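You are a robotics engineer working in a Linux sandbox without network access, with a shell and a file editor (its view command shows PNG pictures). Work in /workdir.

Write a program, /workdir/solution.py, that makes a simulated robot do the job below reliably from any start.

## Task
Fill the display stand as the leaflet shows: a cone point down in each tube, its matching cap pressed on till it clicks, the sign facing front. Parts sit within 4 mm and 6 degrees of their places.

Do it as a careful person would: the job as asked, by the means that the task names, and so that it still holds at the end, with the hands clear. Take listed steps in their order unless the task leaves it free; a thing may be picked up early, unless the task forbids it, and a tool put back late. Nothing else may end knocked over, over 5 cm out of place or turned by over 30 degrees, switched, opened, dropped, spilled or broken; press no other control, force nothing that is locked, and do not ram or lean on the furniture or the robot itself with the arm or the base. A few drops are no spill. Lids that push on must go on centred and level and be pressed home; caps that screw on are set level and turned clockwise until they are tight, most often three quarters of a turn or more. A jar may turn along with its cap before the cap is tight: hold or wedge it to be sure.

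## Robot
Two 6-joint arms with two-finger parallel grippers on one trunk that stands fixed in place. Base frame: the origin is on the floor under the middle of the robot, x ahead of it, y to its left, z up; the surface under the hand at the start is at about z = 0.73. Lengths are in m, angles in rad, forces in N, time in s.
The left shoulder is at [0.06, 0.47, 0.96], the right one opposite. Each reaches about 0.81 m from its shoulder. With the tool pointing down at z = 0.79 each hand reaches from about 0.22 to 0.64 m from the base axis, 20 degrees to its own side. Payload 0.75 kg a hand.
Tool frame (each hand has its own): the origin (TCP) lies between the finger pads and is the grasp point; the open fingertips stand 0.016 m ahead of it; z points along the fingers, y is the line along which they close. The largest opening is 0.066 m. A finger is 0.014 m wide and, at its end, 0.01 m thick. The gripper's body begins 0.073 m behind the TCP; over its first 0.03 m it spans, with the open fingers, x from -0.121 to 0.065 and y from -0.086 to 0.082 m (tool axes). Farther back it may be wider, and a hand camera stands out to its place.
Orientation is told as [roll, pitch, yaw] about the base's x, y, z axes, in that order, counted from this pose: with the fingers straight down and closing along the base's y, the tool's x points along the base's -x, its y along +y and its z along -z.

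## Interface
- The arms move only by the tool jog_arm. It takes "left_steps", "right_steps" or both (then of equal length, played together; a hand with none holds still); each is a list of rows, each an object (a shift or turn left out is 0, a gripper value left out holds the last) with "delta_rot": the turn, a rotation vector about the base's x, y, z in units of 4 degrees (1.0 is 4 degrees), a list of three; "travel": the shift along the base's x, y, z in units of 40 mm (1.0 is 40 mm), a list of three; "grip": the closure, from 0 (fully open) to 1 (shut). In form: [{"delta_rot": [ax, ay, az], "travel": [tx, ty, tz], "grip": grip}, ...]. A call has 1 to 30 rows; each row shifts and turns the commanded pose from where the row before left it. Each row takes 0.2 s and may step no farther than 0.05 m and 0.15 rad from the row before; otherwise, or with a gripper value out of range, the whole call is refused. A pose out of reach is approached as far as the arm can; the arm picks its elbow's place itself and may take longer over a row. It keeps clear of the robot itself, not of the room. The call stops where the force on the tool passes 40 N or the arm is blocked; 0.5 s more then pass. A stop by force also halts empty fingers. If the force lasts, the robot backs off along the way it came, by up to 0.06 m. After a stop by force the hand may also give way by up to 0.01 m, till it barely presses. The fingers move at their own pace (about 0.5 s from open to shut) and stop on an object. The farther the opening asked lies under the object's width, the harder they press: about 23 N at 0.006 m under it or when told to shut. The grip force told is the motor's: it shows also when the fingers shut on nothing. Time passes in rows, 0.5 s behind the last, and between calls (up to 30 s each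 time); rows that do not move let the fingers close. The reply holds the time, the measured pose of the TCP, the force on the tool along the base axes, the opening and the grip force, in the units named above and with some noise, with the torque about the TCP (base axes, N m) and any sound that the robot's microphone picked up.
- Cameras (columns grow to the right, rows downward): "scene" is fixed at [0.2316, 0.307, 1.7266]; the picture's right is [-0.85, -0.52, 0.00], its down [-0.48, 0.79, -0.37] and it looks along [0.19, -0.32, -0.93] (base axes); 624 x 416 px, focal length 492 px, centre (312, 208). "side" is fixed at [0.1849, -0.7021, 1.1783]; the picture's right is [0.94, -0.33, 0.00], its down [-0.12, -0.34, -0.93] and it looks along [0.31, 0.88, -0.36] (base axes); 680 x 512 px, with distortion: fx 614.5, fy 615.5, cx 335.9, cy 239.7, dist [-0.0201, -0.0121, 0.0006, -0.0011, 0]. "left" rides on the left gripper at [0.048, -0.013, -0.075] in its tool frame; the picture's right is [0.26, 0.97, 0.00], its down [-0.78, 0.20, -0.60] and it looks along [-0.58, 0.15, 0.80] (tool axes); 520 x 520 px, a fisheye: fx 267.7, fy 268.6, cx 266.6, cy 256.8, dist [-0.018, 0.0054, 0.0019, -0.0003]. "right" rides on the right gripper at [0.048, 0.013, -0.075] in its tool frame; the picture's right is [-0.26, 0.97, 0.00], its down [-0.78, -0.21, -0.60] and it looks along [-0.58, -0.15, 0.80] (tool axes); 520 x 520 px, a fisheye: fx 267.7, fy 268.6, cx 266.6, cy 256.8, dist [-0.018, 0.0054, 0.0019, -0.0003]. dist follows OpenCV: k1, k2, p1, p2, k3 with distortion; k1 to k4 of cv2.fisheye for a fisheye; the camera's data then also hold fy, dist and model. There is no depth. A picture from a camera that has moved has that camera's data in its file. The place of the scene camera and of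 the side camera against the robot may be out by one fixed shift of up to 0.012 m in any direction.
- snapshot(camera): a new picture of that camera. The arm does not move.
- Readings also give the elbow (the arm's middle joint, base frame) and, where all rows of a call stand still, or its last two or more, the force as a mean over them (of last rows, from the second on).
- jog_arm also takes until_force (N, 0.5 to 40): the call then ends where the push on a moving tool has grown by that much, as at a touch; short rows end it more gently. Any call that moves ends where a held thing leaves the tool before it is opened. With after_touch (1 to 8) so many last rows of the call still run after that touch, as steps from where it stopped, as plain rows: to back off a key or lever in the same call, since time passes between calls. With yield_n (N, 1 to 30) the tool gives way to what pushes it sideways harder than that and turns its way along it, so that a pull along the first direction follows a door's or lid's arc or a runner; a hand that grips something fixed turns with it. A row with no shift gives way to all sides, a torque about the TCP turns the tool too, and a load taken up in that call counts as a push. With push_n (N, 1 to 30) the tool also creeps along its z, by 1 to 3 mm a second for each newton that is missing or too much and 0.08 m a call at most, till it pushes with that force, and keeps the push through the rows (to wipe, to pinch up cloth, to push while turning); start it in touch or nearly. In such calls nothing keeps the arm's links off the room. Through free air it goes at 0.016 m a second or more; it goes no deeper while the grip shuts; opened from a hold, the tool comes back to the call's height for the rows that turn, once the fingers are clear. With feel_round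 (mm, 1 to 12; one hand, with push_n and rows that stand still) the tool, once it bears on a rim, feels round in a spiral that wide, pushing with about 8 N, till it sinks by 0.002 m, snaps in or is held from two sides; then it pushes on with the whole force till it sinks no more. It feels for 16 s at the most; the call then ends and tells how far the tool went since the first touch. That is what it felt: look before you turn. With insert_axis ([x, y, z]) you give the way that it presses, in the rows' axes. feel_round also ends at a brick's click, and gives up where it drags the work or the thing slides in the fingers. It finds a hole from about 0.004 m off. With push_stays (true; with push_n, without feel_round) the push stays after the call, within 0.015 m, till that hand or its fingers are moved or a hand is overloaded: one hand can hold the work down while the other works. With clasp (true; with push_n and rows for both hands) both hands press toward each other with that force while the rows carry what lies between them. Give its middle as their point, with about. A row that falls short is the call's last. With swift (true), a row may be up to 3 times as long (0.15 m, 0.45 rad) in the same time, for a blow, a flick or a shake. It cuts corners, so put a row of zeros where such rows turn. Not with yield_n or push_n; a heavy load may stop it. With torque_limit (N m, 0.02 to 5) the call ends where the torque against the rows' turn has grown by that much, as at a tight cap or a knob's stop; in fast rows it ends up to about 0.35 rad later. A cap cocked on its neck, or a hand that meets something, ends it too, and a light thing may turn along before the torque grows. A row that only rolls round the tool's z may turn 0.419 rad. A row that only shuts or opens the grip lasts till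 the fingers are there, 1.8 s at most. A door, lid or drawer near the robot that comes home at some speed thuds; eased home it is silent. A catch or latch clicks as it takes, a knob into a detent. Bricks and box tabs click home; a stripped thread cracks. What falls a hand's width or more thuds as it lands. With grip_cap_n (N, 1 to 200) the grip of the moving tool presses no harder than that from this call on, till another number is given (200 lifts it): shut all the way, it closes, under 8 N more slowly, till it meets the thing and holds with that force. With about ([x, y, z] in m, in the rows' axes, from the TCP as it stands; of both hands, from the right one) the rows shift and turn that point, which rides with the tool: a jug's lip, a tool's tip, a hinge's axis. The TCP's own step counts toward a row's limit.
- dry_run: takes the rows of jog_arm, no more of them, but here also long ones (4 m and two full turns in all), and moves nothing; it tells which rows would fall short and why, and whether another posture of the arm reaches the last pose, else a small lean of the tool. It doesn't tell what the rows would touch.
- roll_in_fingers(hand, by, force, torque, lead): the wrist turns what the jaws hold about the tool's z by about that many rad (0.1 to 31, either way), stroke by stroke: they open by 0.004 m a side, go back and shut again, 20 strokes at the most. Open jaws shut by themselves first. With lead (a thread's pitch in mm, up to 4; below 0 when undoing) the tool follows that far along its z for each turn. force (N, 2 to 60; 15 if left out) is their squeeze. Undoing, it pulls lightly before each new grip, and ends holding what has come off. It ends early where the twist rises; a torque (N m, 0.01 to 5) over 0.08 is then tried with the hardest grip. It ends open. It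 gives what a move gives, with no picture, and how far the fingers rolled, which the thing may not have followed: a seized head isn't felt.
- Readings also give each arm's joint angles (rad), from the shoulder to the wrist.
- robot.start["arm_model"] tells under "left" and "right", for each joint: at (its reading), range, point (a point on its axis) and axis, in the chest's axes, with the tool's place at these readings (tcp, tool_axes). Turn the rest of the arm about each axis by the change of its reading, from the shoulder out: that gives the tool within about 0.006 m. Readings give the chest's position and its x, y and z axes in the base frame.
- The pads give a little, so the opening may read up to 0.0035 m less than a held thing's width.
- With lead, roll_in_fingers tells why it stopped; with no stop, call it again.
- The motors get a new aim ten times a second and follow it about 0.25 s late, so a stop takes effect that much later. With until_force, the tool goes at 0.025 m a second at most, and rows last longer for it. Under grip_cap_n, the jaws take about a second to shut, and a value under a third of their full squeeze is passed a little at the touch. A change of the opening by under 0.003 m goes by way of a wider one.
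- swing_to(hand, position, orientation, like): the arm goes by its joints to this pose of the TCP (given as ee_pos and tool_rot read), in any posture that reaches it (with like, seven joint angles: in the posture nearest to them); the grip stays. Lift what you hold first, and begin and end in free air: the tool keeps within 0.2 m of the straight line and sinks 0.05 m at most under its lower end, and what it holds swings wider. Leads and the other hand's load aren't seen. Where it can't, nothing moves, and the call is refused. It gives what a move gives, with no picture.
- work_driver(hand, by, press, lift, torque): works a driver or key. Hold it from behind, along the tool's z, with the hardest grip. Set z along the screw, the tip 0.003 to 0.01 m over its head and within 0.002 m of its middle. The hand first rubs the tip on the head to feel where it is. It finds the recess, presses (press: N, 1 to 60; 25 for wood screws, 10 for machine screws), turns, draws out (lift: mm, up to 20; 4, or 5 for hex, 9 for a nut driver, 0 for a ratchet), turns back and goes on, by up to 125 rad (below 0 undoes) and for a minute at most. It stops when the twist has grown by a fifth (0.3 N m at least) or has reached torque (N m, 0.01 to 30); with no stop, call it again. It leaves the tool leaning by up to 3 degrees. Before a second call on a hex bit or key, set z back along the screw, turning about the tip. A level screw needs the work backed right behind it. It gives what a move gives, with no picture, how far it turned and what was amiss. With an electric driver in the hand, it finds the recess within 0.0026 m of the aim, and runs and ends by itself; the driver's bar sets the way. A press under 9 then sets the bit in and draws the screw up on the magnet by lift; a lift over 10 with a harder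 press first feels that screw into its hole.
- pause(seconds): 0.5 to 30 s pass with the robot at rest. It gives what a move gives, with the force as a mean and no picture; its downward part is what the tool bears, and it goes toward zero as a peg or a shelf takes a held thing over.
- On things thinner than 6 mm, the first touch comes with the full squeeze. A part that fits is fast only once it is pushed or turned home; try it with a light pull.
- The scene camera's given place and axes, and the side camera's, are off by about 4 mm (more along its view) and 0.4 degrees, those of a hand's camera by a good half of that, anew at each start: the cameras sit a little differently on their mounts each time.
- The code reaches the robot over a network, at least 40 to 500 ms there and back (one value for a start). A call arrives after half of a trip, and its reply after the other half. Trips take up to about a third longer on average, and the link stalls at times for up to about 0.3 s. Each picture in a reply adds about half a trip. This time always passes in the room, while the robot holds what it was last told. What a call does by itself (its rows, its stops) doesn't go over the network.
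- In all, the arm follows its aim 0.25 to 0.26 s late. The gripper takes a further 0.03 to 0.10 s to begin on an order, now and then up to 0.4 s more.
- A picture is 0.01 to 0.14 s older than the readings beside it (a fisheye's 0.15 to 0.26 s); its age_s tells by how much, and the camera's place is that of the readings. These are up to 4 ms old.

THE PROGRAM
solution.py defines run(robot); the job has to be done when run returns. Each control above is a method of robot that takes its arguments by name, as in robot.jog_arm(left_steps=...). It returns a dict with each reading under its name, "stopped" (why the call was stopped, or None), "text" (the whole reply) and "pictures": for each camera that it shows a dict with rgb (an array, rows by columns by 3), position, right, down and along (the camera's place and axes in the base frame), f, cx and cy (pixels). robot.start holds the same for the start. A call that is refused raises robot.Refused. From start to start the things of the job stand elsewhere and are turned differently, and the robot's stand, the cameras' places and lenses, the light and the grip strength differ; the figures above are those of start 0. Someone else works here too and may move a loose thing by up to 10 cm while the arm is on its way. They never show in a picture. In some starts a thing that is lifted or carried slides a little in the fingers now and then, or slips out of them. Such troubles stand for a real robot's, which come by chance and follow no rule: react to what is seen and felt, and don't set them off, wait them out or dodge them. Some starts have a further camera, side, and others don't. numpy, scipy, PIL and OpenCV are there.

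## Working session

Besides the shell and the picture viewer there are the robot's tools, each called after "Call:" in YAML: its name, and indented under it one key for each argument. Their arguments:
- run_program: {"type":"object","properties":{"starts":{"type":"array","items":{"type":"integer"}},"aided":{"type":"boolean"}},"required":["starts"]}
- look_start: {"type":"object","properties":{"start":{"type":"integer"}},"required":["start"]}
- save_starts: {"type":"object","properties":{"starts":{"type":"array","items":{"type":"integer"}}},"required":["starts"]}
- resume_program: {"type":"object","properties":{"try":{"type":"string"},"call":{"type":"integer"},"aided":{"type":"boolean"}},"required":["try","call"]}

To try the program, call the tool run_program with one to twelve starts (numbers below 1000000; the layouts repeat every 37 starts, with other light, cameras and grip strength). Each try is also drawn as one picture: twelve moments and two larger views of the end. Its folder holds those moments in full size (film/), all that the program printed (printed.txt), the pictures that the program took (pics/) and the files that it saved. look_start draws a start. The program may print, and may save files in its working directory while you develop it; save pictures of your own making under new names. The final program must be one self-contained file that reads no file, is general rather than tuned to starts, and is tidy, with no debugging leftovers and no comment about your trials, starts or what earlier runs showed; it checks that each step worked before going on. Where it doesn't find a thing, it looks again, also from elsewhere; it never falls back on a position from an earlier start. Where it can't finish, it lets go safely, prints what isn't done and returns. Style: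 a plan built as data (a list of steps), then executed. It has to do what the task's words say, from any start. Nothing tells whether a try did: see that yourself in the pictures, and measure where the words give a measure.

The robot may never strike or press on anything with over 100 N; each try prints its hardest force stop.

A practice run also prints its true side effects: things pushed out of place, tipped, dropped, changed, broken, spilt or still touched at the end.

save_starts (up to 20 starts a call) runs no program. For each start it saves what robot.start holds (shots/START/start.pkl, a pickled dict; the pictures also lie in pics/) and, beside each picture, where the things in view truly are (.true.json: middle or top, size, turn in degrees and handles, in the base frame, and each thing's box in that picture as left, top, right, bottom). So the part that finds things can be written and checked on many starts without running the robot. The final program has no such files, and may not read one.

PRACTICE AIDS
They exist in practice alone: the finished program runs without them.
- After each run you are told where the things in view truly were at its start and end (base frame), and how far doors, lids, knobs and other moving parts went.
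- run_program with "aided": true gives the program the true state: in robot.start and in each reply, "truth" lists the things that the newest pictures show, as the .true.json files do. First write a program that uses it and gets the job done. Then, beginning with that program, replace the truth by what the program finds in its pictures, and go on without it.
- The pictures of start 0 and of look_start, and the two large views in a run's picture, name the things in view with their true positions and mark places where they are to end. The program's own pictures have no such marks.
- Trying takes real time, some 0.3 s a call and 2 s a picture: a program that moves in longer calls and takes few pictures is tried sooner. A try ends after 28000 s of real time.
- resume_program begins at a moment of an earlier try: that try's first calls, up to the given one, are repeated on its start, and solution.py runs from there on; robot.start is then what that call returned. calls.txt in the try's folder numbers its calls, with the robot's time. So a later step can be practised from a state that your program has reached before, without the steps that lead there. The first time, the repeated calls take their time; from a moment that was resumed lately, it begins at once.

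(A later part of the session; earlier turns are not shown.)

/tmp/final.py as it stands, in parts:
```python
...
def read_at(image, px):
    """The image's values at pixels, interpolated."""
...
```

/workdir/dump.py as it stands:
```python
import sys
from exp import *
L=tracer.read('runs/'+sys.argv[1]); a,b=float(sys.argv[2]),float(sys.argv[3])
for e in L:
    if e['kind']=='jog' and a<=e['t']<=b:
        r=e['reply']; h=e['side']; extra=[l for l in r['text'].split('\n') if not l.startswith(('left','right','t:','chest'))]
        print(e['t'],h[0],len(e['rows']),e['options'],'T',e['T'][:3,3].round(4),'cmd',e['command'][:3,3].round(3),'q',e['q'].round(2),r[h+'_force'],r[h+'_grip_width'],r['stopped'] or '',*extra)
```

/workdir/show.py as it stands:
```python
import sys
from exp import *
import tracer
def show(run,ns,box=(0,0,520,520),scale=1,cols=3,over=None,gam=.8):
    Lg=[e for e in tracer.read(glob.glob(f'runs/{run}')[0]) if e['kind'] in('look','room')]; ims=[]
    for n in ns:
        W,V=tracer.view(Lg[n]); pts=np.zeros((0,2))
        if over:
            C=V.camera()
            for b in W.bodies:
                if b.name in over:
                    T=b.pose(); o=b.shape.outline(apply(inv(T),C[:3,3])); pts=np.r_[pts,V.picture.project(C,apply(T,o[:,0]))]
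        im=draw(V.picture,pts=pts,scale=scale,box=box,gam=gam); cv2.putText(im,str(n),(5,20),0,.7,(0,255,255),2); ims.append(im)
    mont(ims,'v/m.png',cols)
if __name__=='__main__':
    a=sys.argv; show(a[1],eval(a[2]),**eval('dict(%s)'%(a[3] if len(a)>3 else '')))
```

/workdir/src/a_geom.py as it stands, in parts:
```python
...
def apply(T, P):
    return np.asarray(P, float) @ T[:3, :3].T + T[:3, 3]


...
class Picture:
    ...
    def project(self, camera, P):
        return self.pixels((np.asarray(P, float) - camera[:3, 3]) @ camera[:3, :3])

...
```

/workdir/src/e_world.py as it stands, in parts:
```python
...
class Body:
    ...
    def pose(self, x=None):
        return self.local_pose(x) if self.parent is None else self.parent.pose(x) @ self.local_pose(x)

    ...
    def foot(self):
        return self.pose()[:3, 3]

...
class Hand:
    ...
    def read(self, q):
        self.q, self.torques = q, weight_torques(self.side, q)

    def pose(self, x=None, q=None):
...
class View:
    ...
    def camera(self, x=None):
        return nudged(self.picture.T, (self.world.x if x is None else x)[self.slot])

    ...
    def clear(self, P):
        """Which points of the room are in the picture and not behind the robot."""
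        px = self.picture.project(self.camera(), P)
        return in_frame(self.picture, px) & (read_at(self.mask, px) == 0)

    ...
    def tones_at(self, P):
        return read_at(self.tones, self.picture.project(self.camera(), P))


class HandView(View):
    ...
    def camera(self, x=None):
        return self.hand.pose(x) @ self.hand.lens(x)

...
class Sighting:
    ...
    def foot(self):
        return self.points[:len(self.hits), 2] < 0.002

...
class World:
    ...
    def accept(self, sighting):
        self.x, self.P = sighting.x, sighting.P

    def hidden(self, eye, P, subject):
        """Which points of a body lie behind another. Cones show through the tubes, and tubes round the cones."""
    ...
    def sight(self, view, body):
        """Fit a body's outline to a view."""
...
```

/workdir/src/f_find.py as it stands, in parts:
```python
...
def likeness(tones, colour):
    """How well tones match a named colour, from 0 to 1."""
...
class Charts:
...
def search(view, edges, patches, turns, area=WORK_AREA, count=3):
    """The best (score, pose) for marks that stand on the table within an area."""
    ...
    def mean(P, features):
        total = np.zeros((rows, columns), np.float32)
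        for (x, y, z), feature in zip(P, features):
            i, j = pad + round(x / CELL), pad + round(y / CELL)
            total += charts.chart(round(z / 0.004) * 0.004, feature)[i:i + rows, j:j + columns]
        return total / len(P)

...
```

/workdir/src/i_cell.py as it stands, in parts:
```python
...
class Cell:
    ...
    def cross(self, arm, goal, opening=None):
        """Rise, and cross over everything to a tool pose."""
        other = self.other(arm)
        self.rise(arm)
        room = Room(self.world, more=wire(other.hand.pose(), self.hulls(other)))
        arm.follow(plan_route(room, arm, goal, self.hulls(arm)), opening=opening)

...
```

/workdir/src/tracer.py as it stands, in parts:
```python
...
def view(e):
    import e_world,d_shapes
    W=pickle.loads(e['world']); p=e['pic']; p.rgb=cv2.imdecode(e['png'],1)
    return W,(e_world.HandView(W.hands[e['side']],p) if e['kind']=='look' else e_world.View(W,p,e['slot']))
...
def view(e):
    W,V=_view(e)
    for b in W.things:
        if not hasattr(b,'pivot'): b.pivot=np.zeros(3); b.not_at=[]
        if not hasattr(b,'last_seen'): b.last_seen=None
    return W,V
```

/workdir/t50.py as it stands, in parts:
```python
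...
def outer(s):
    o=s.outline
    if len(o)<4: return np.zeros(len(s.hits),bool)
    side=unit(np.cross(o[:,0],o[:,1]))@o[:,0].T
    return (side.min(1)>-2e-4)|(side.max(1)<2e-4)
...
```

View /workdir/v/m.png

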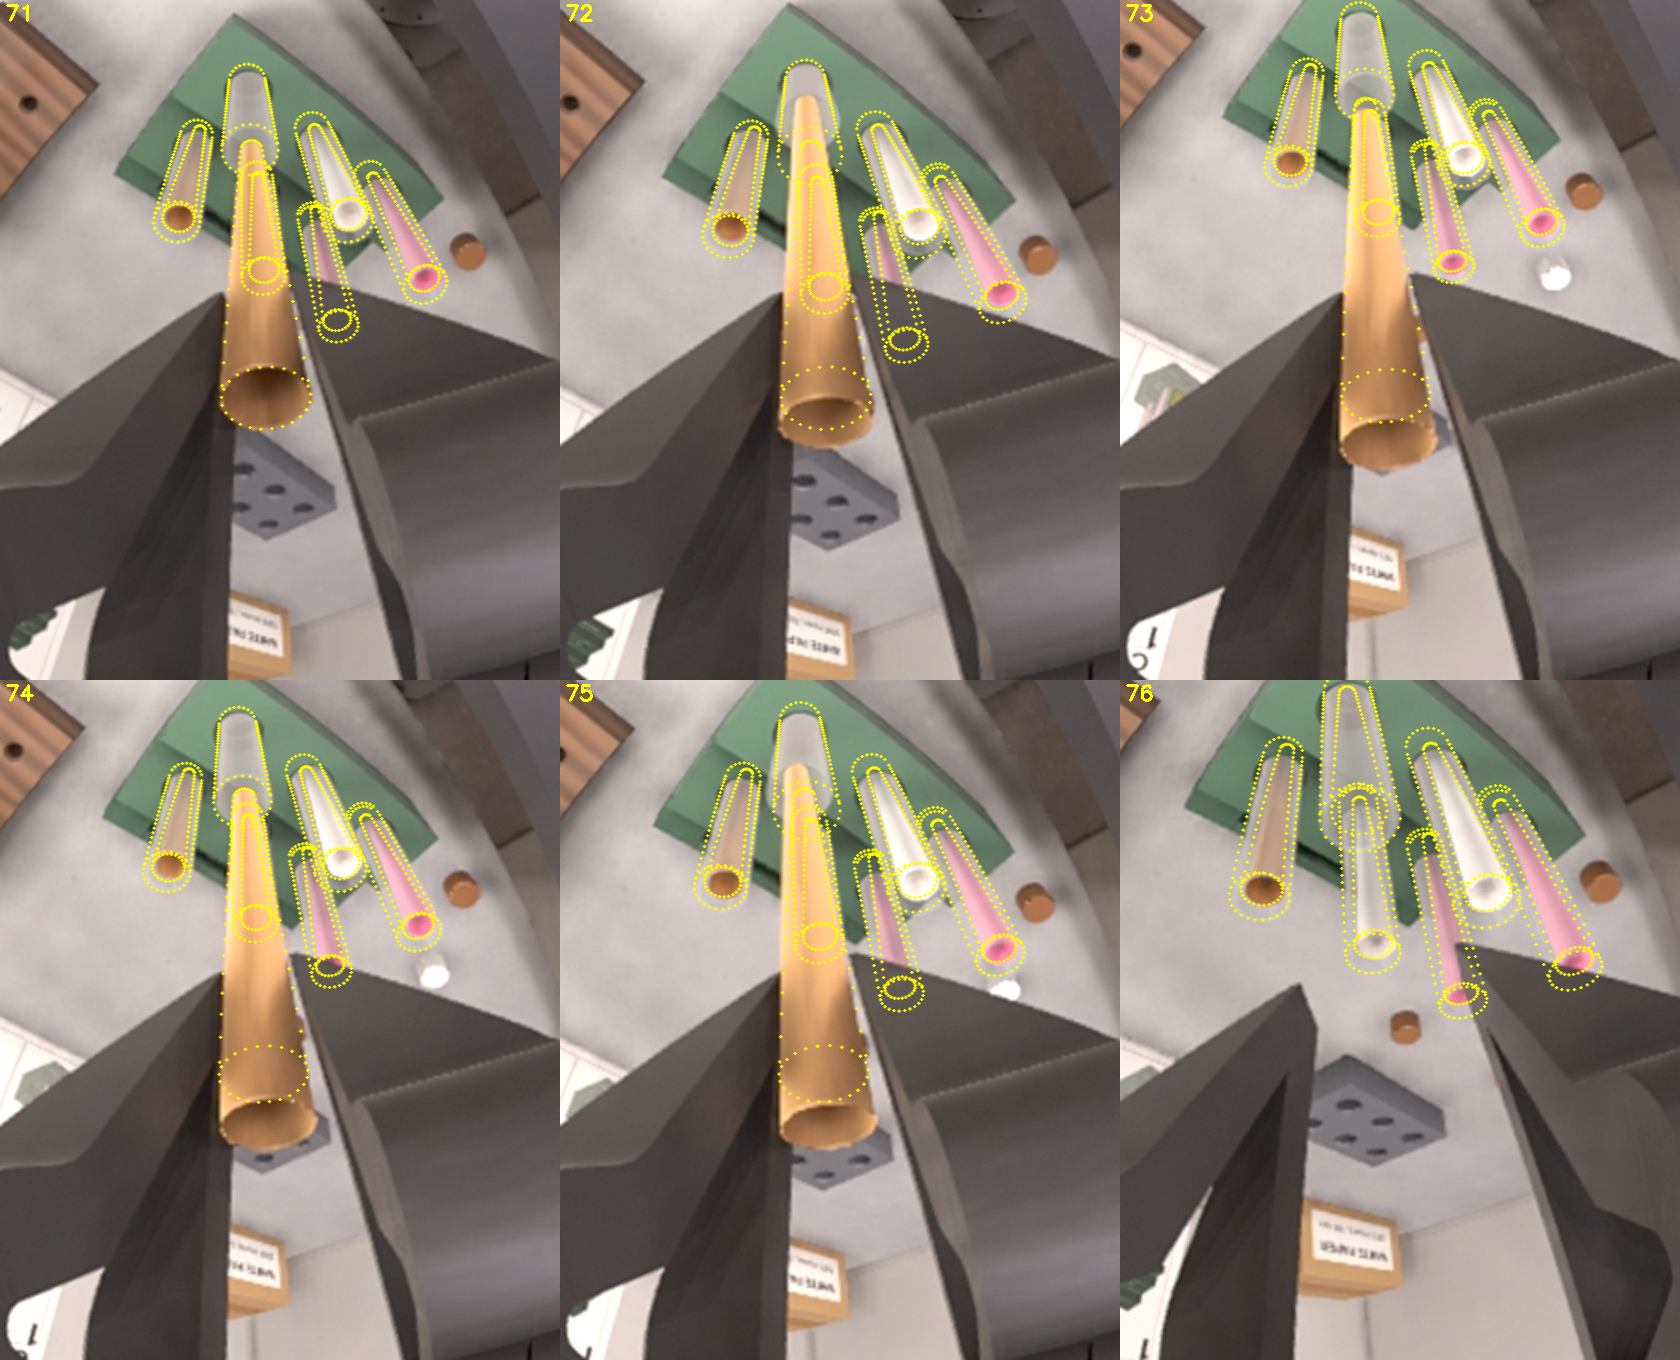

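```bash
cd /workdir; python show.py '022*170' "[70,71,72,73,74,75]" "box=(215,75,295,175),scale=6,gam=1.3"; cp v/m.png v/m1.png; python dump.py 022_start170 424 430 | cut -c1-220 | head -40
```

```text
424.0 r 12 {} T [ 0.2864 -0.0723  0.9958] cmd [ 0.281 -0.075  1.01 ] q [ 1.04  0.23 -0.07  0.04  1.26 -0.12] [6.8, 10.4, 0.4] 0.0114 
425.8 r 4 {} T [ 0.2833 -0.0762  0.9921] cmd [ 0.278 -0.081  1.007] q [ 1.05  0.22 -0.05  0.03  1.26 -0.11] [4.9, 7.0, 0.4] 0.0114 
428.9 r 11 {} T [ 0.2872 -0.0718  0.97  ] cmd [ 0.282 -0.076  0.964] q [ 1.04  0.25 -0.01  0.04  1.19 -0.12] [2.4, 2.4, 8.9] 0.0128 
```

View /workdir/v/m1.png

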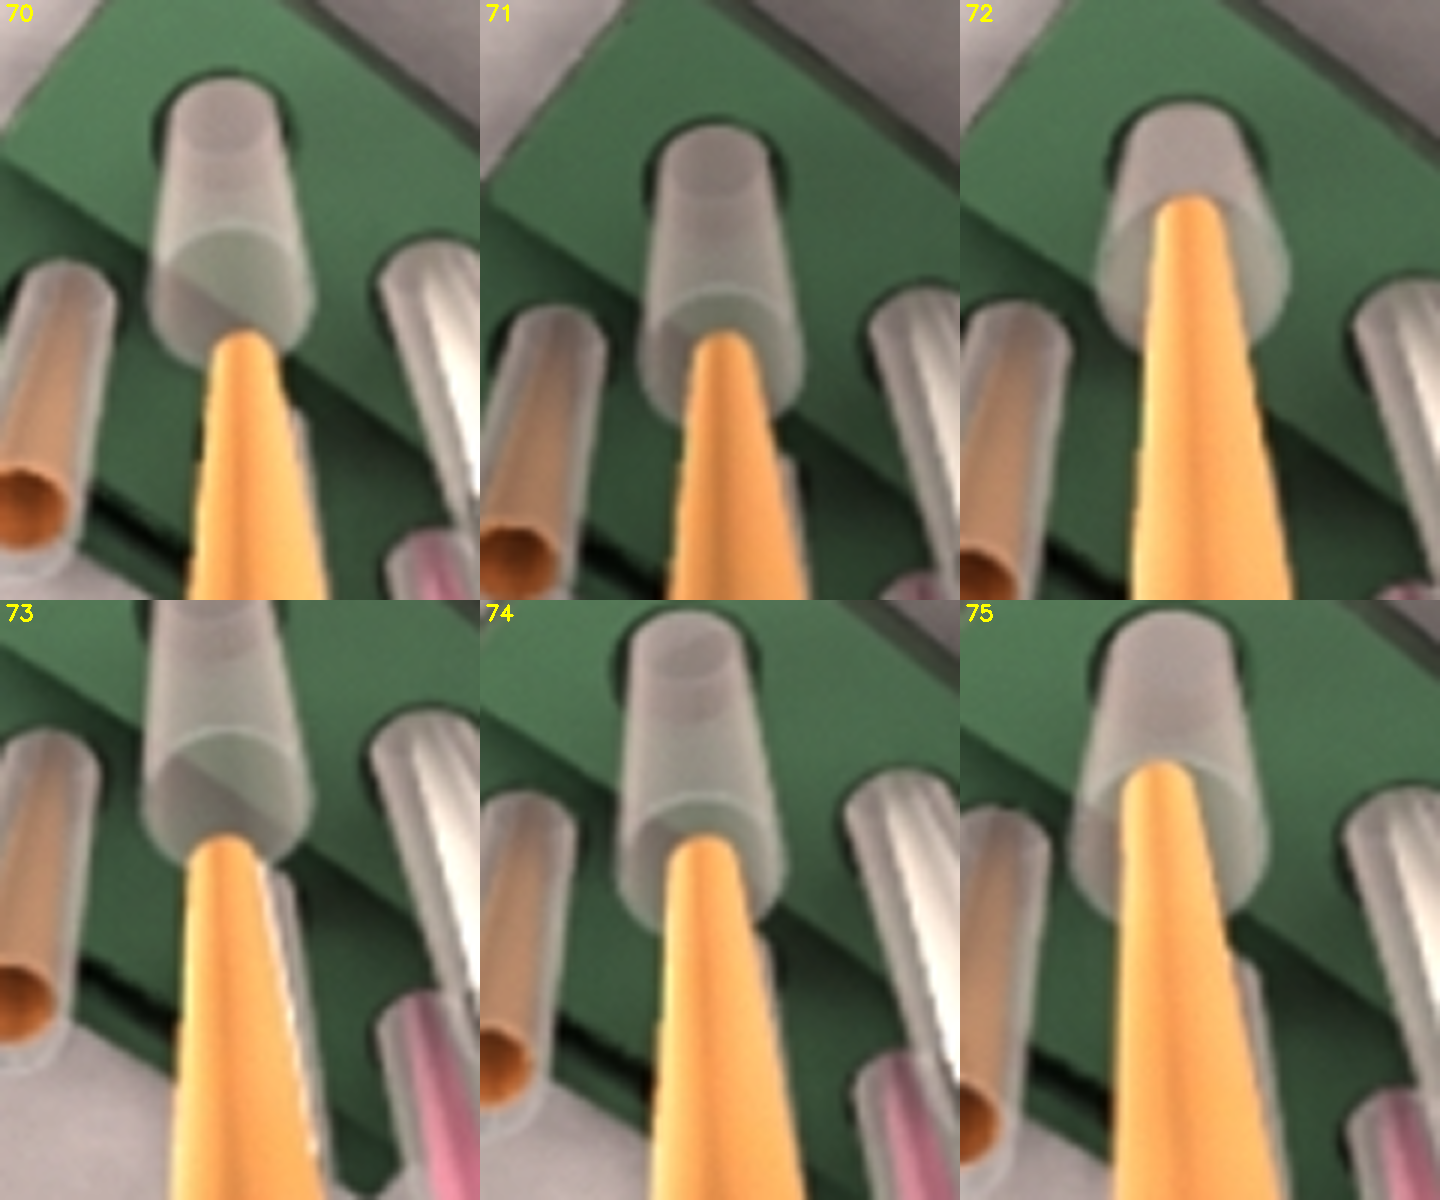

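```bash
cd /workdir; cat > t68.py <<'E'
import glob,re,numpy as np
A=[]
for run in sorted(glob.glob('runs/02[012]*')):
    L=open(run+'/log.txt').read().splitlines()
    for i,l in enumerate(L):
        if l.startswith('fetch cone'): f=l
        if l.startswith('cone entered'):
            o,a,s=[np.array(v.split(),float) for v in re.findall(r'\[(.*?)\]',l)]
            ins=float(l.split('inside ')[1].split()[0]); u=s/np.linalg.norm(s)
            seen=next((x for x in L[i+1:i+14] if x.startswith('seen')),None)
            sv=np.array(re.findall(r'\[(.*?)\]',seen)[0].split(),float) if seen else np.full(3,np.nan)
            w0=float(re.search(r'w(\S+)$',[x for x in L[:i-1] if 'move' in x][-1])[1]); w1=float(re.search(r'w(\S+)$',L[i-1])[1])
            A.append([o@u,o[2]-ins,sv@u,sv@np.cross([0,0,1],u),w1-w0])
            if o[2]-ins>2.5 or abs(sv@u)>3.5 or abs(w1-w0)>.3: print(run[5:8],run[-3:],f[11:45],l[l.index('(t'):],'along %.1f high %.1f seen %.1f,%.1f dw %.1f'%tuple(A[-1]))
A=np.array(A); print(len(A),np.nanmean(A,0).round(2),np.nanstd(A,0).round(2))
E
python t68.py; python dump.py 022_start170 433 443 | cut -c1-200; cat dump.py
```

```text
020 118 cost 0.66 right tilt 30 at [ 0.  0 (t511) along -1.2 high 3.0 seen -1.4,2.4 dw 0.0
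020 123 cost 2.61 right tilt 60 at [ 0.  0 (t332) along -0.9 high 5.1 seen -3.6,-0.6 dw 0.0
020 124 cost 2.94 right tilt 65 at [-0.  0 (t382) along -0.1 high 3.6 seen -1.1,0.2 dw 0.0
020 124 cost 1.46 right tilt 50 at [ 0.  0 (t508) along -3.0 high 12.9 seen nan,nan dw 0.1
020 124 cost 1.46 right tilt 50 at [ 0.  0 (t514) along 0.3 high 2.3 seen -4.5,-3.2 dw 0.0
020 124 cost 1.13 left tilt 45 at [ 0.  0. (t557) along -0.3 high 3.9 seen -1.3,-1.2 dw 0.0
020 125 cost 1.20 left tilt 45 at [ 0.  0. (t354) along -0.1 high 3.1 seen 0.0,-1.1 dw 0.0
020 125 cost 0.87 right tilt 40 at [-0. -0 (t395) along -0.7 high 2.9 seen -1.6,-1.5 dw 0.0
020 129 cost 0.22 right tilt 25 at [-0.  0 (t391) along -0.7 high 3.7 seen -0.7,-1.3 dw 0.0
020 131 cost 2.10 right tilt 55 at [-0.  0 (t310) along -1.6 high 6.1 seen -2.5,4.0 dw 0.0
020 131 cost 0.43 right tilt 35 at [-0. -0 (t399) along -0.4 high 3.5 seen 4.8,0.1 dw 0.0
020 145 cost 0.20 right tilt 20 at [ 0.  0 (t422) along -1.3 high 5.8 seen -1.1,2.1 dw 0.0
020 147 cost 0.78 left tilt 35 at [ 0.  0. (t463) along -3.2 high 6.2 seen 7.4,4.2 dw 0.3
020 148 cost 1.32 right tilt 45 at [ 0.  0 (t349) along -1.1 high 3.2 seen -2.4,0.5 dw 0.0
020 148 cost 0.59 right tilt 30 at [-0.  0 (t439) along -2.1 high 4.1 seen -2.8,-0.2 dw 0.0
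020 148 cost 0.70 right tilt 35 at [ 0. -0 (t470) along -1.4 high 5.5 seen -2.7,0.5 dw 0.0
020 148 cost 0.56 right tilt 30 at [-0. -0 (t501) along -1.9 high 3.2 seen -3.2,-0.1 dw 0.0
020 148 cost 0.21 right tilt 20 at [ 0.  0 (t532) along -2.6 high 11.1 seen nan,nan dw 0.0
021 121 cost 0.40 right tilt 25 at [ 0. -0 (t386) along -1.0 high 4.8 seen -1.0,1.1 dw 0.0
021 121 cost 0.58 right tilt 30 at [ 0. -0 (t536) along -0.9 high 3.9 seen -0.8,-0.8 dw 0.0
021 132 cost 0.81 right tilt 35 at [-0.  0 (t425) along -1.9 high 6.7 seen -1.9,-2.3 dw 0.0
021 149 cost 0.48 right tilt 30 at [-0.  0 (t298) along -1.1 high 6.8 seen -0.9,0.4 dw 0.0
021 149 cost 0.28 right tilt 25 at [ 0. -0 (t333) along -1.8 high 6.5 seen -1.4,1.1 dw 0.0
021 150 cost 1.71 right tilt 50 at [ 0.  0 (t325) along -1.1 high 5.8 seen -1.8,0.9 dw 0.0
021 150 cost 0.89 right tilt 40 at [ 0.  0 (t358) along -1.3 high 5.1 seen -0.9,2.1 dw 0.0
021 150 cost 0.45 right tilt 35 at [-0.  0 (t389) along 0.4 high 3.1 seen 0.5,1.0 dw 0.0
021 150 cost 2.26 right tilt 60 at [ 0.  0 (t422) along -1.0 high 5.7 seen -1.4,0.0 dw 0.0
021 150 cost 0.88 right tilt 40 at [-0. -0 (t490) along 0.2 high 4.0 seen 0.4,-0.6 dw 0.0
021 153 cost 0.19 right tilt 25 at [-0. -0 (t434) along -0.4 high 3.5 seen -0.4,0.9 dw 0.0
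021 156 cost 0.47 right tilt 25 at [ 0. -0 (t385) along -1.3 high 2.7 seen -0.9,-0.8 dw 0.0
021 157 cost 0.51 right tilt 30 at [ 0. -0 (t285) along -0.8 high 3.8 seen -1.0,2.0 dw 0.0
021 157 cost 0.51 right tilt 30 at [ 0. -0 (t374) along -0.5 high 2.6 seen -1.4,2.0 dw -0.2
021 157 cost 0.22 right tilt 15 at [-0.  0 (t403) along -1.0 high 4.0 seen -1.0,0.3 dw 0.0
021 157 cost 0.05 right tilt 10 at [-0.  0 (t431) along -0.8 high 2.9 seen -1.2,-0.1 dw 0.0
021 159 cost 0.16 right tilt 20 at [-0. -0 (t307) along -0.6 high 3.1 seen -0.8,0.3 dw 0.0
022 132 cost 0.83 right tilt 35 at [-0.  0 (t366) along -0.9 high 5.3 seen -0.3,0.3 dw 0.0
022 134 cost 0.96 right tilt 40 at [-0.  0 (t398) along -1.1 high 2.9 seen -1.5,-0.8 dw 0.0
022 159 cost 0.25 right tilt 25 at [ 0.  0 (t385) along -0.8 high 3.8 seen -0.8,-0.6 dw 0.0
022 163 cost 0.85 right tilt 40 at [ 0.  0 (t312) along -1.1 high 5.5 seen -2.1,-0.1 dw 0.0
022 163 cost 0.38 right tilt 35 at [ 0. -0 (t373) along -0.3 high 3.1 seen -2.5,-0.2 dw 0.0
022 165 cost 1.19 right tilt 45 at [ 0.  0 (t314) along -0.6 high 4.1 seen -1.5,-1.2 dw 0.0
022 165 cost 0.70 right tilt 35 at [ 0.  0 (t342) along -0.5 high 4.0 seen -1.0,-1.0 dw 0.0
022 165 cost 0.30 right tilt 30 at [ 0.  0 (t372) along 0.0 high 5.7 seen -1.0,-0.4 dw 0.0
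022 167 cost 0.28 right tilt 30 at [ 0.  0 (t367) along -1.2 high 4.9 seen -1.0,0.7 dw 0.0
022 167 cost 1.71 right tilt 50 at [ 0.  0 (t405) along 0.5 high 4.2 seen 1.0,-0.7 dw 0.0
022 170 cost 0.05 right tilt 10 at [-0.  0 (t429) along -2.8 high 5.2 seen 11.3,-0.1 dw 1.4
022 170 cost 0.01 right tilt 17 at [-1.  0 (t439) along -1.8 high 2.1 seen 8.0,1.8 dw 0.0
022 172 cost 0.36 right tilt 25 at [ 0. -0 (t295) along -0.5 high 3.3 seen -1.6,-1.5 dw 0.0
022 173 cost 1.16 right tilt 45 at [ 0.  0 (t338) along -1.0 high 5.6 seen -1.5,0.4 dw 0.0
022 173 cost 0.76 right tilt 35 at [-0.  0 (t377) along -2.0 high 4.2 seen -2.6,-0.3 dw 0.0
184 [-0.47  1.58 -0.46  0.14  0.01] [0.84 2.29 1.63 1.11 0.11]
433.4 r 6 {} T [ 0.2861 -0.0727  0.995 ] cmd [ 0.281 -0.078  1.009] q [ 1.05  0.15  0.06  0.03  1.08 -0.11] [6.7, 9.8, 0.9] 0.0123 
435.4 r 4 {} T [ 0.2828 -0.0757  0.9923] cmd [ 0.279 -0.076  0.996] q [ 1.05  0.16  0.05  0.04  1.12 -0.11] [-5.5, -10.0, -3.5] 0.0123 
439.0 r 11 {} T [ 0.2871 -0.0717  0.9681] cmd [ 0.282 -0.075  0.965] q [ 1.04  0.19  0.09  0.04  1.05 -0.12] [0.1, 1.8, 5.6] 0.0123 
441.7 r 8 {} T [ 0.288  -0.0696  0.9074] cmd [ 0.283 -0.075  0.898] q [ 1.04  0.23  0.28  0.07  0.72 -0.15] [2.0, 2.0, 11.1] 0.0101 
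import sys
from exp import *
L=tracer.read('runs/'+sys.argv[1]); a,b=float(sys.argv[2]),float(sys.argv[3])
for e in L:
    if e['kind']=='jog' and a<=e['t']<=b:
        r=e['reply']; h=e['side']; extra=[l for l in r['text'].split('\n') if not l.startswith(('left','right','t:','chest'))]
        print(e['t'],h[0],len(e['rows']),e['options'],'T',e['T'][:3,3].round(4),'cmd',e['command'][:3,3].round(3),'q',e['q'].round(2),r[h+'_force'],r[h+'_grip_width'],r['stopped'] or '',*extra)
```

```bash
cd /workdir; cat > t69.py <<'E'
from exp import *
import tracer,re,pickle
def job(run):
    L=tracer.read(run); out=[]; moves=[]; k=0
    for e in L:
        if e['kind']=='move': moves.append(e)
        if e['kind']=='note':
            t=e['text']
            if t.startswith('fetch'): k=0
            if ' entered ' in t:
                o,a=[np.array(v.split(),float) for v in re.findall(r'\[(.*?)\]',t)][:2]
                mouth=float(t.split('mouth ')[1].split()[0]); ins=float(t.split('inside ')[1].split()[0]); k+=1
                pre,m=moves[-2],moves[-1]
                out.append(dict(run=run[5:8]+run[-4:],name=t.split(' entered')[0].split()[-1],k=k,ok=o[2]<max((mouth+ins)/2,3),high=o[2]-ins,w0=pre['way'],w1=m['way'],dq=m['q']-pre['q'],dq0=pre['q']-moves[-3]['q'],trim=m['trim'],t=m['t'],side=m['side'],miss0=pre['miss'],q=pre['q'],a=a,o=o))
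    return out
if __name__=='__main__':
    from multiprocessing import Pool
    R=sum(Pool(2).map(job,sorted(glob.glob('runs/02[012]*'))),[]); pickle.dump(R,open('/tmp/t69.pkl','wb'))
    np.set_printoptions(linewidth=200,suppress=True,precision=1)
    for r in R:
        if r['name']=='cone' and (not r['ok'] or r['run'][-3:] in('170',) or (r['run']=='020t147' and r['t']<470 and r['t']>455)): print(r['run'],int(r['t']),r['side'][0],'high %.1f'%r['high'],'w0',r['w0'],'w1',r['w1'],'dq',(r['dq']*1000).round(),'trim',(r['trim'][6:]*1000).round())
    for name in ('tube','cap','cone'):
        for j in (1,2,4):
            for rev in (0,1):
                S=[r for r in R if r['name']==name and r['k']==1 and (r['w0'][j]*r['w1'][j]<0.5)==rev]
                if S: print(name,'joint',j,'rev',rev,len(S),'ok %.2f'%np.mean([r['ok'] for r in S]),'high %.1f'%np.median([r['high'] for r in S]))
E
python t69.py
```

```text
020t124 507 r high 12.9 w0 [ 1. -1.  1. -1. -1.  1.] w1 [ 0.3 -1.   1.  -1.  -1.   1. ] dq [  2.  35. -18. -31. -46.  16.] trim [-1. -2.  2.  2.  1. -1.]
020t147 463 l high 6.2 w0 [ 1. -1.  1. -1. -1.  1.] w1 [ 1.  1.  1. -1. -1.  1.] dq [ -8.  35.  30. -39. -76.  39.] trim [-0.  2.  3. -1. -1. -1.]
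020t148 532 r high 11.1 w0 [ 1.  -0.8  0.8  1.   1.  -1. ] w1 [ 0.3 -1.   1.  -0.4 -1.   0.1] dq [  4. -17.  76.  -8. -78.   2.] trim [-0. -0.  1. -1.  0. -2.]
022t170 284 r high 2.1 w0 [ 1.   0.7  1.   1.  -1.  -1. ] w1 [-0.3  1.   1.  -0.  -1.  -0.8] dq [ -5.  35.  16.  -5. -44.   2.] trim [ 0.  0.  1. -0. -1. -0.]
022t170 312 r high 0.4 w0 [ 1. -1.  1.  1. -1.  1.] w1 [ 0.   1.   1.   0.4 -1.   0.3] dq [-10.  27.  48.   4. -76. -11.] trim [-0.  0.  1.  0. -1.  0.]
022t170 342 r high 0.3 w0 [-0.1 -0.6  1.   1.  -1.   0.4] w1 [ 0.   1.   1.  -0.4 -1.   0. ] dq [ -3.  36.  35.  -6. -70.  -8.] trim [-0.  0.  2. -0. -1.  0.]
022t170 371 r high -1.7 w0 [ 1. -1.  1. -1.  1.  1.] w1 [-0.1  0.3  1.  -0.5 -1.   0.2] dq [ -3.  21.  59.  -3. -85.  -9.] trim [-0.  1.  2. -1. -1. -0.]
022t170 400 r high -0.1 w0 [-1.  1.  1.  1.  1. -1.] w1 [-0.2  1.   1.   0.8 -1.  -0.9] dq [ -5.  25.  54.   5. -78.  -5.] trim [-0.  1.  2. -1. -1. -0.]
022t170 428 r high 5.2 w0 [ 0.9 -1.   1.  -0.9 -0.8  1. ] w1 [-0.3  1.   1.   1.  -1.  -1. ] dq [ -6.  29.  33.   9. -68.  -2.] trim [-0.  1.  2. -1. -1. -1.]
022t170 439 r high 2.1 w0 [ 0.8  1.  -1.   1.   1.   1. ] w1 [-0.2  1.   1.   0.3 -1.  -1. ] dq [ -3.  34.  38.   1. -74.  -9.] trim [-0.  1.  2. -1. -1. -1.]
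tube joint 1 rev 0 215 ok 0.76 high 1.4
tube joint 2 rev 0 215 ok 0.76 high 1.4
tube joint 4 rev 0 214 ok 0.77 high 1.4
tube joint 4 rev 1 1 ok 0.00 high 16.7
cap joint 1 rev 0 144 ok 0.82 high 0.2
cap joint 1 rev 1 31 ok 0.81 high 0.3
cap joint 2 rev 0 149 ok 0.84 high 0.3
cap joint 2 rev 1 26 ok 0.69 high 0.0
cap joint 4 rev 0 157 ok 0.83 high 0.2
cap joint 4 rev 1 18 ok 0.67 high 0.6
cone joint 1 rev 0 112 ok 0.98 high 1.3
cone joint 1 rev 1 70 ok 1.00 high 0.6
cone joint 2 rev 0 177 ok 0.99 high 0.9
cone joint 2 rev 1 5 ok 1.00 high 0.4
cone joint 4 rev 0 142 ok 0.99 high 1.2
cone joint 4 rev 1 40 ok 0.97 high 0.5
```

```bash
cd /workdir; grep -n -A32 "== tell the cones" runs/022_start152/log.txt | cut -c1-150 | head -40; python show.py '022*171' "[21,22,23,26,27,30]" "over=['tube'],scale=1"
```

```text
256:== tell the cones' colours (t233)
257-   move l t239 miss -0.9 0.6 1.6 w32.9
258-   move r t243 miss -0.8 -0.8 -2.4 w65.9
259-  look 33 right
260-    cone rack 0.98(0.98)/136 s3.1 x 2.6 -1.8 -0.0 0.0 0.0 27.1
261-    sign holder 0.66(0.57)/35 s1.2 x -6.9 -5.4 0.0 0.0 -0.0 -21.9
262-   move r t246 miss 0.3 -0.4 -2.4 w65.9
263-  look 34 right
264-    cone rack 0.97(0.97)/120 s2.0 x 3.3 -2.6 -0.0 0.0 0.0 25.7
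265-    sign holder 0.75(0.68)/52 s4.4 x -7.8 -5.8 -0.0 -0.0 0.0 -23.3
266-   move r t251 miss 0.2 0.5 -0.4 w65.9
267-  look 35 right
268-    cone rack 1.00(1.00)/110 s1.9 x 3.4 -3.3 -0.0 0.0 0.0 22.7
269-    sign holder 0.84(0.86)/32 s3.8 x -8.1 -4.4 -0.0 0.0 -0.0 -25.9
270-TROUBLE the cones' colours can't be told (t251)
271-   move r t255 miss -0.4 -0.1 -0.7 w65.9
272-  look 36 right
273-    cone rack 0.99(0.99)/136 s1.7 x 3.7 -3.7 -0.0 -0.0 0.0 21.9
274-    sign holder 0.14(0.13)/36 s2.8 x -8.3 -4.6 -0.0 -0.0 -0.0 -23.7
275-   move r t258 miss 0.6 0.1 0.6 w65.9
276-  look 37 right
277-    cone rack 0.96(0.95)/120 s1.3 x 3.8 -3.6 -0.0 0.0 0.0 21.8
278-    sign holder 0.74(0.67)/53 s2.0 x -8.5 -5.5 -0.0 -0.0 0.0 -24.5
279-   move r t263 miss -1.1 0.8 0.7 w65.9
280-  look 38 right
281-    cone rack 0.99(0.99)/108 s0.9 x 3.8 -3.6 -0.0 0.0 0.0 21.5
282-    sign holder 0.73(0.73)/33 s4.1 x -8.6 -4.5 -0.0 0.0 0.0 -26.8
283-TROUBLE the cones' colours can't be told (t263)
284-   move r t266 miss -0.9 -0.5 0.8 w65.9
285-  look 39 right
286-    cone rack 0.97(0.98)/136 s1.4 x 3.9 -3.8 -0.0 -0.0 0.0 21.0
287-    sign holder 0.11(0.14)/36 s0.9 x -8.6 -5.3 -0.0 -0.0 0.0 -24.3
288-   move r t270 miss 0.3 0.3 0.4 w65.9
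```

View /workdir/v/m.png

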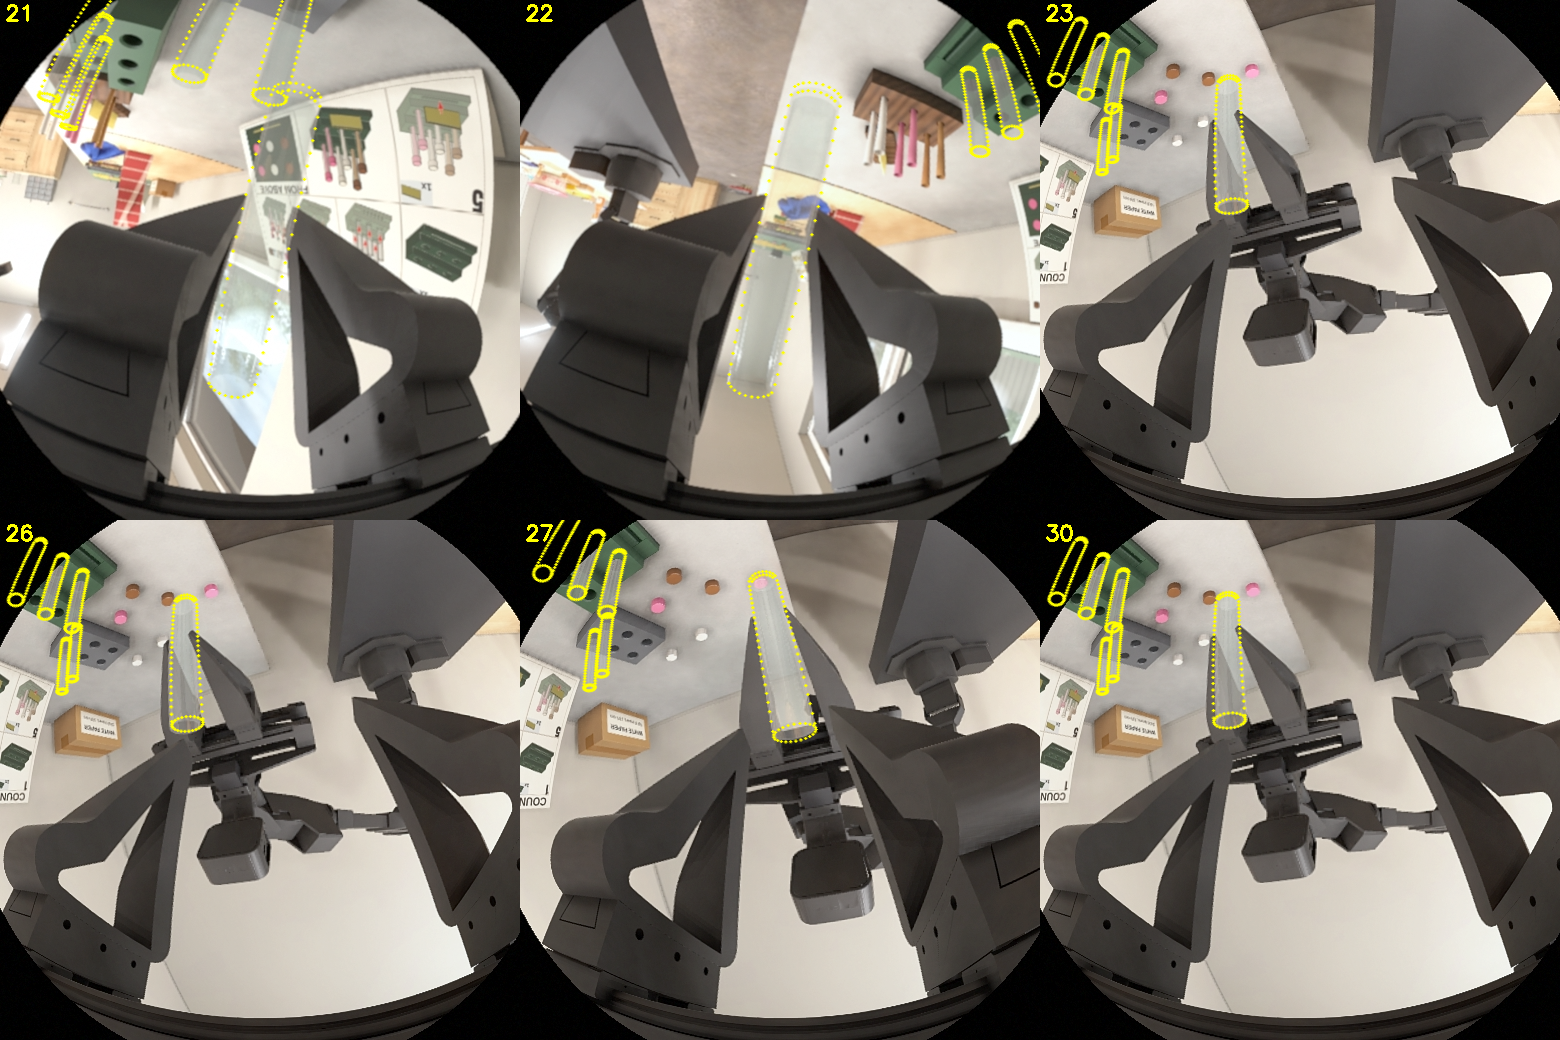

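```bash
cd /workdir; cat > t70.py <<'E'
from exp import *
import tracer,builtins
builtins.trace=lambda *a,**k:None
Lg=[e for e in tracer.read('runs/022_start152') if e['kind'] in('look','room')]
np.set_printoptions(precision=2,suppress=True,linewidth=200)
for n in (33,34,35):
    W,V=tracer.view(Lg[n])
    rack=[b for b in W.bodies if b.name=='cone rack'][0]; W.accept(W.sight(V,rack))
    for c in [b for b in W.bodies if b.name=='cone']:
        P=apply(c.pose(),np.outer(np.linspace(.06,.1,9),UP)); P=P[~W.hidden(V.camera()[:3,3],P,c)]; P=P[V.clear(P)]
        if len(P)==0: print(n,'hidden'); continue
        t=V.tones_at(P); m=np.median(t,0); a,b=m[0]-(m[1]+m[2])/2,.866*(m[1]-m[2])
        print(n,c.foot.round(3),len(P),'light %.2f a %.2f b %.2f hue %.2f'%(m.mean(),a,b,np.arctan2(b,a)),{k:round(float(np.median(likeness(t,k))),2) for k in COLOURS},np.median(read_at(V.picture.rgb,V.picture.project(V.camera(),P)),0))
E
python t70.py; python show.py '022*152' "[33,34,35]" "scale=1"; cp v/m.png v/m1.png; grep -n -A50 "== press a pink cap on tube 6" runs/022_start134/log.txt | cut -c1-170 | head -70
```

```text
33 [ 0.45 -0.17  0.74] 9 light 0.17 a -0.13 b -0.08 hue -2.58 {'brown': 0.0, 'white': 0.44, 'pink': 0.0} [255. 254. 245.]
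33 [ 0.45 -0.21  0.74] 9 light 0.17 a -0.14 b -0.08 hue -2.59 {'brown': 0.0, 'white': 0.43, 'pink': 0.0} [255. 254. 246.]
33 [ 0.5  -0.17  0.74] 9 light 0.17 a -0.13 b -0.09 hue -2.53 {'brown': 0.0, 'white': 0.45, 'pink': 0.0} [255. 252. 245.]
33 [ 0.5  -0.21  0.74] 9 light 0.17 a -0.13 b -0.08 hue -2.56 {'brown': 0.0, 'white': 0.45, 'pink': 0.0} [255. 253. 245.]
33 [ 0.54 -0.17  0.74] 9 light 0.08 a 0.01 b 0.11 hue 1.49 {'brown': 0.0, 'white': 0.59, 'pink': 0.0} [255. 247. 190.]
33 [ 0.54 -0.21  0.74] 9 light 0.06 a 0.04 b 0.13 hue 1.30 {'brown': 0.02, 'white': 0.49, 'pink': 0.0} [255. 243. 182.]
34 [ 0.45 -0.18  0.74] 8 light 0.22 a -0.14 b -0.09 hue -2.57 {'brown': 0.0, 'white': 0.42, 'pink': 0.0} [255. 252. 243.]
34 [ 0.45 -0.21  0.74] 9 light 0.22 a -0.15 b -0.09 hue -2.57 {'brown': 0.0, 'white': 0.39, 'pink': 0.0} [255. 253. 245.]
34 [ 0.5  -0.17  0.74] 9 light 0.18 a -0.08 b -0.12 hue -2.16 {'brown': 0.0, 'white': 0.46, 'pink': 0.0} [255. 234. 235.]
34 [ 0.5  -0.21  0.74] 9 light 0.20 a -0.12 b -0.11 hue -2.37 {'brown': 0.0, 'white': 0.42, 'pink': 0.0} [255. 243. 242.]
34 [ 0.54 -0.17  0.74] 9 light 0.09 a 0.06 b 0.15 hue 1.20 {'brown': 0.04, 'white': 0.42, 'pink': 0.0} [255. 238. 173.]
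34 [ 0.54 -0.21  0.74] 9 light 0.07 a 0.08 b 0.17 hue 1.15 {'brown': 0.07, 'white': 0.35, 'pink': 0.0} [255. 236. 167.]
35 [ 0.45 -0.17  0.74] 9 light 0.10 a -0.14 b -0.11 hue -2.50 {'brown': 0.0, 'white': 0.37, 'pink': 0.0} [255. 255. 255.]
35 [ 0.45 -0.21  0.74] 9 light 0.10 a -0.14 b -0.11 hue -2.49 {'brown': 0.0, 'white': 0.37, 'pink': 0.0} [255. 255. 255.]
35 [ 0.5  -0.17  0.74] 9 light 0.10 a -0.14 b -0.11 hue -2.49 {'brown': 0.0, 'white': 0.37, 'pink': 0.0} [255. 255. 255.]
35 [ 0.5  -0.21  0.74] 9 light 0.10 a -0.14 b -0.11 hue -2.48 {'brown': 0.0, 'white': 0.37, 'pink': 0.0} [255. 254. 255.]
35 [ 0.54 -0.17  0.74] 6 light -0.02 a 0.05 b 0.18 hue 1.31 {'brown': 0.02, 'white': 0.34, 'pink': 0.0} [255. 249. 177.]
35 [ 0.54 -0.21  0.74] 9 light -0.09 a 0.15 b 0.25 hue 1.03 {'brown': 0.17, 'white': 0.18, 'pink': 0.0} [255. 235. 154.]
683:== press a pink cap on tube 6 (t684)
684-fetch pink cap cost 5.23 left tilt 5 at [-0.  0. 13.] > table [ 0.31 -0.02] > right tilt 35 at [-0.  0. 13.] (t684)
685-   move l t715 miss -0.0 -1.5 12.7 w38.2
686-   move l t719 miss 0.5 -1.8 -0.1 w38.2
687-  look 92 left
688-    pink cap 0.80(0.82)/40 s1.0 x 2.4 -3.9 -0.0 0.0 0.0 0.0
689-   move l t722 miss 0.1 0.7 -1.0 w38.2
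690-  look 93 left
691-    pink cap 0.93(0.93)/40 s0.8 x 2.3 -4.0 0.0 -0.0 -0.0 0.0
692-   move l t725 miss 1.4 -0.9 0.7 w38.2
693-   move l t726 miss -0.8 -0.5 -1.2 w38.2
694-   move l t727 miss -0.3 1.1 -0.2 w38.2
695-   jaws 23.0 F 33.0
696-   move l t732 miss -1.5 0.3 -0.1 w23.0
697-   move l t735 miss 2.0 1.6 -2.1 w23.0
698-  look 94 left
699-    pink cap 0.96(0.98)/25 s1.1 x -1.0 -0.0 0.4 -0.2 -3.2 -0.0
700-   move l t740 miss -0.5 -2.0 0.3 T w23.0
701-   heard thud stopped None
702-   jaws 38.0 F 0.1
703-   move l t744 miss -0.3 -0.7 -1.2 w38.0
704-   move l t746 miss -1.9 -0.5 0.4 w38.0
705-   move l t752 miss -1.0 -1.4 1.7 w38.0
706-   move r t757 miss -2.4 1.3 -2.4 w37.6
707-  look 95 right
708-    pink cap 0.28(0.29)/40 s0.5 x 1.1 0.9 -0.0 -0.0 0.0 0.0
709-TROUBLE the pink cap is not where it was (t757)
710-   move r t759 miss -0.7 0.5 -0.2 w37.6
711-   move r t765 miss -0.1 -1.2 1.6 w37.6
712-  look 96 room
713-    stand 0.92(0.95)/236 s1.9 x 4.7 3.8 0.0 0.0 -0.0 -17.3
714-    cone rack 0.99(0.99)/151 s3.0 x 3.2 4.7 -0.0 -0.0 -0.0 9.0
715-    tube rack 0.98(0.99)/244 s1.1 x 1.3 2.5 -0.0 0.0 0.0 -16.7
716-    sign holder 0.97(0.99)/104 s1.6 x 7.6 0.6 0.0 -0.0 -0.0 18.6
717-    find pink cap 0.11*0.00/0 at [0.473 0.18 ]
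718-    find pink cap 0.10*1.00/24 at [0.54  0.287]
719-  look 97 room
720-    stand 0.92(0.96)/175 s1.4 x 4.5 3.9 0.0 0.0 -0.0 -17.4
721-    cone rack 0.64(0.53)/158 s9.8 x 4.7 3.8 -0.0 -0.0 -0.0 6.6
722-    tube rack 0.93(0.97)/46 s1.3 x 1.6 2.5 -0.0 0.0 0.0 -17.7
723-    sign holder 0.81(0.74)/81 s2.6 x 7.1 0.0 0.0 -0.0 0.0 17.1
724-    find pink cap 0.12*0.30/40 at [0.458 0.137]
725-    find pink cap 0.11*1.00/15 at [0.543 0.292]
726-    find pink cap 0.11*0.94/27 at [0.47 0.18]
727-   move l t771 miss 0.6 2.8 -2.8 w65.8
728-  look 98 left
729-    find pink cap 0.12*1.00/10 at [0.543 0.287]
730-    find pink cap 0.11*0.92/24 at [0.463 0.177]
731-    find pink cap 0.10*0.00/0 at [0.473 0.177]
732-   move l t777 miss 2.0 -1.3 2.3 w65.8
733-   move r t782 miss -1.5 0.4 -3.6 w65.7
```

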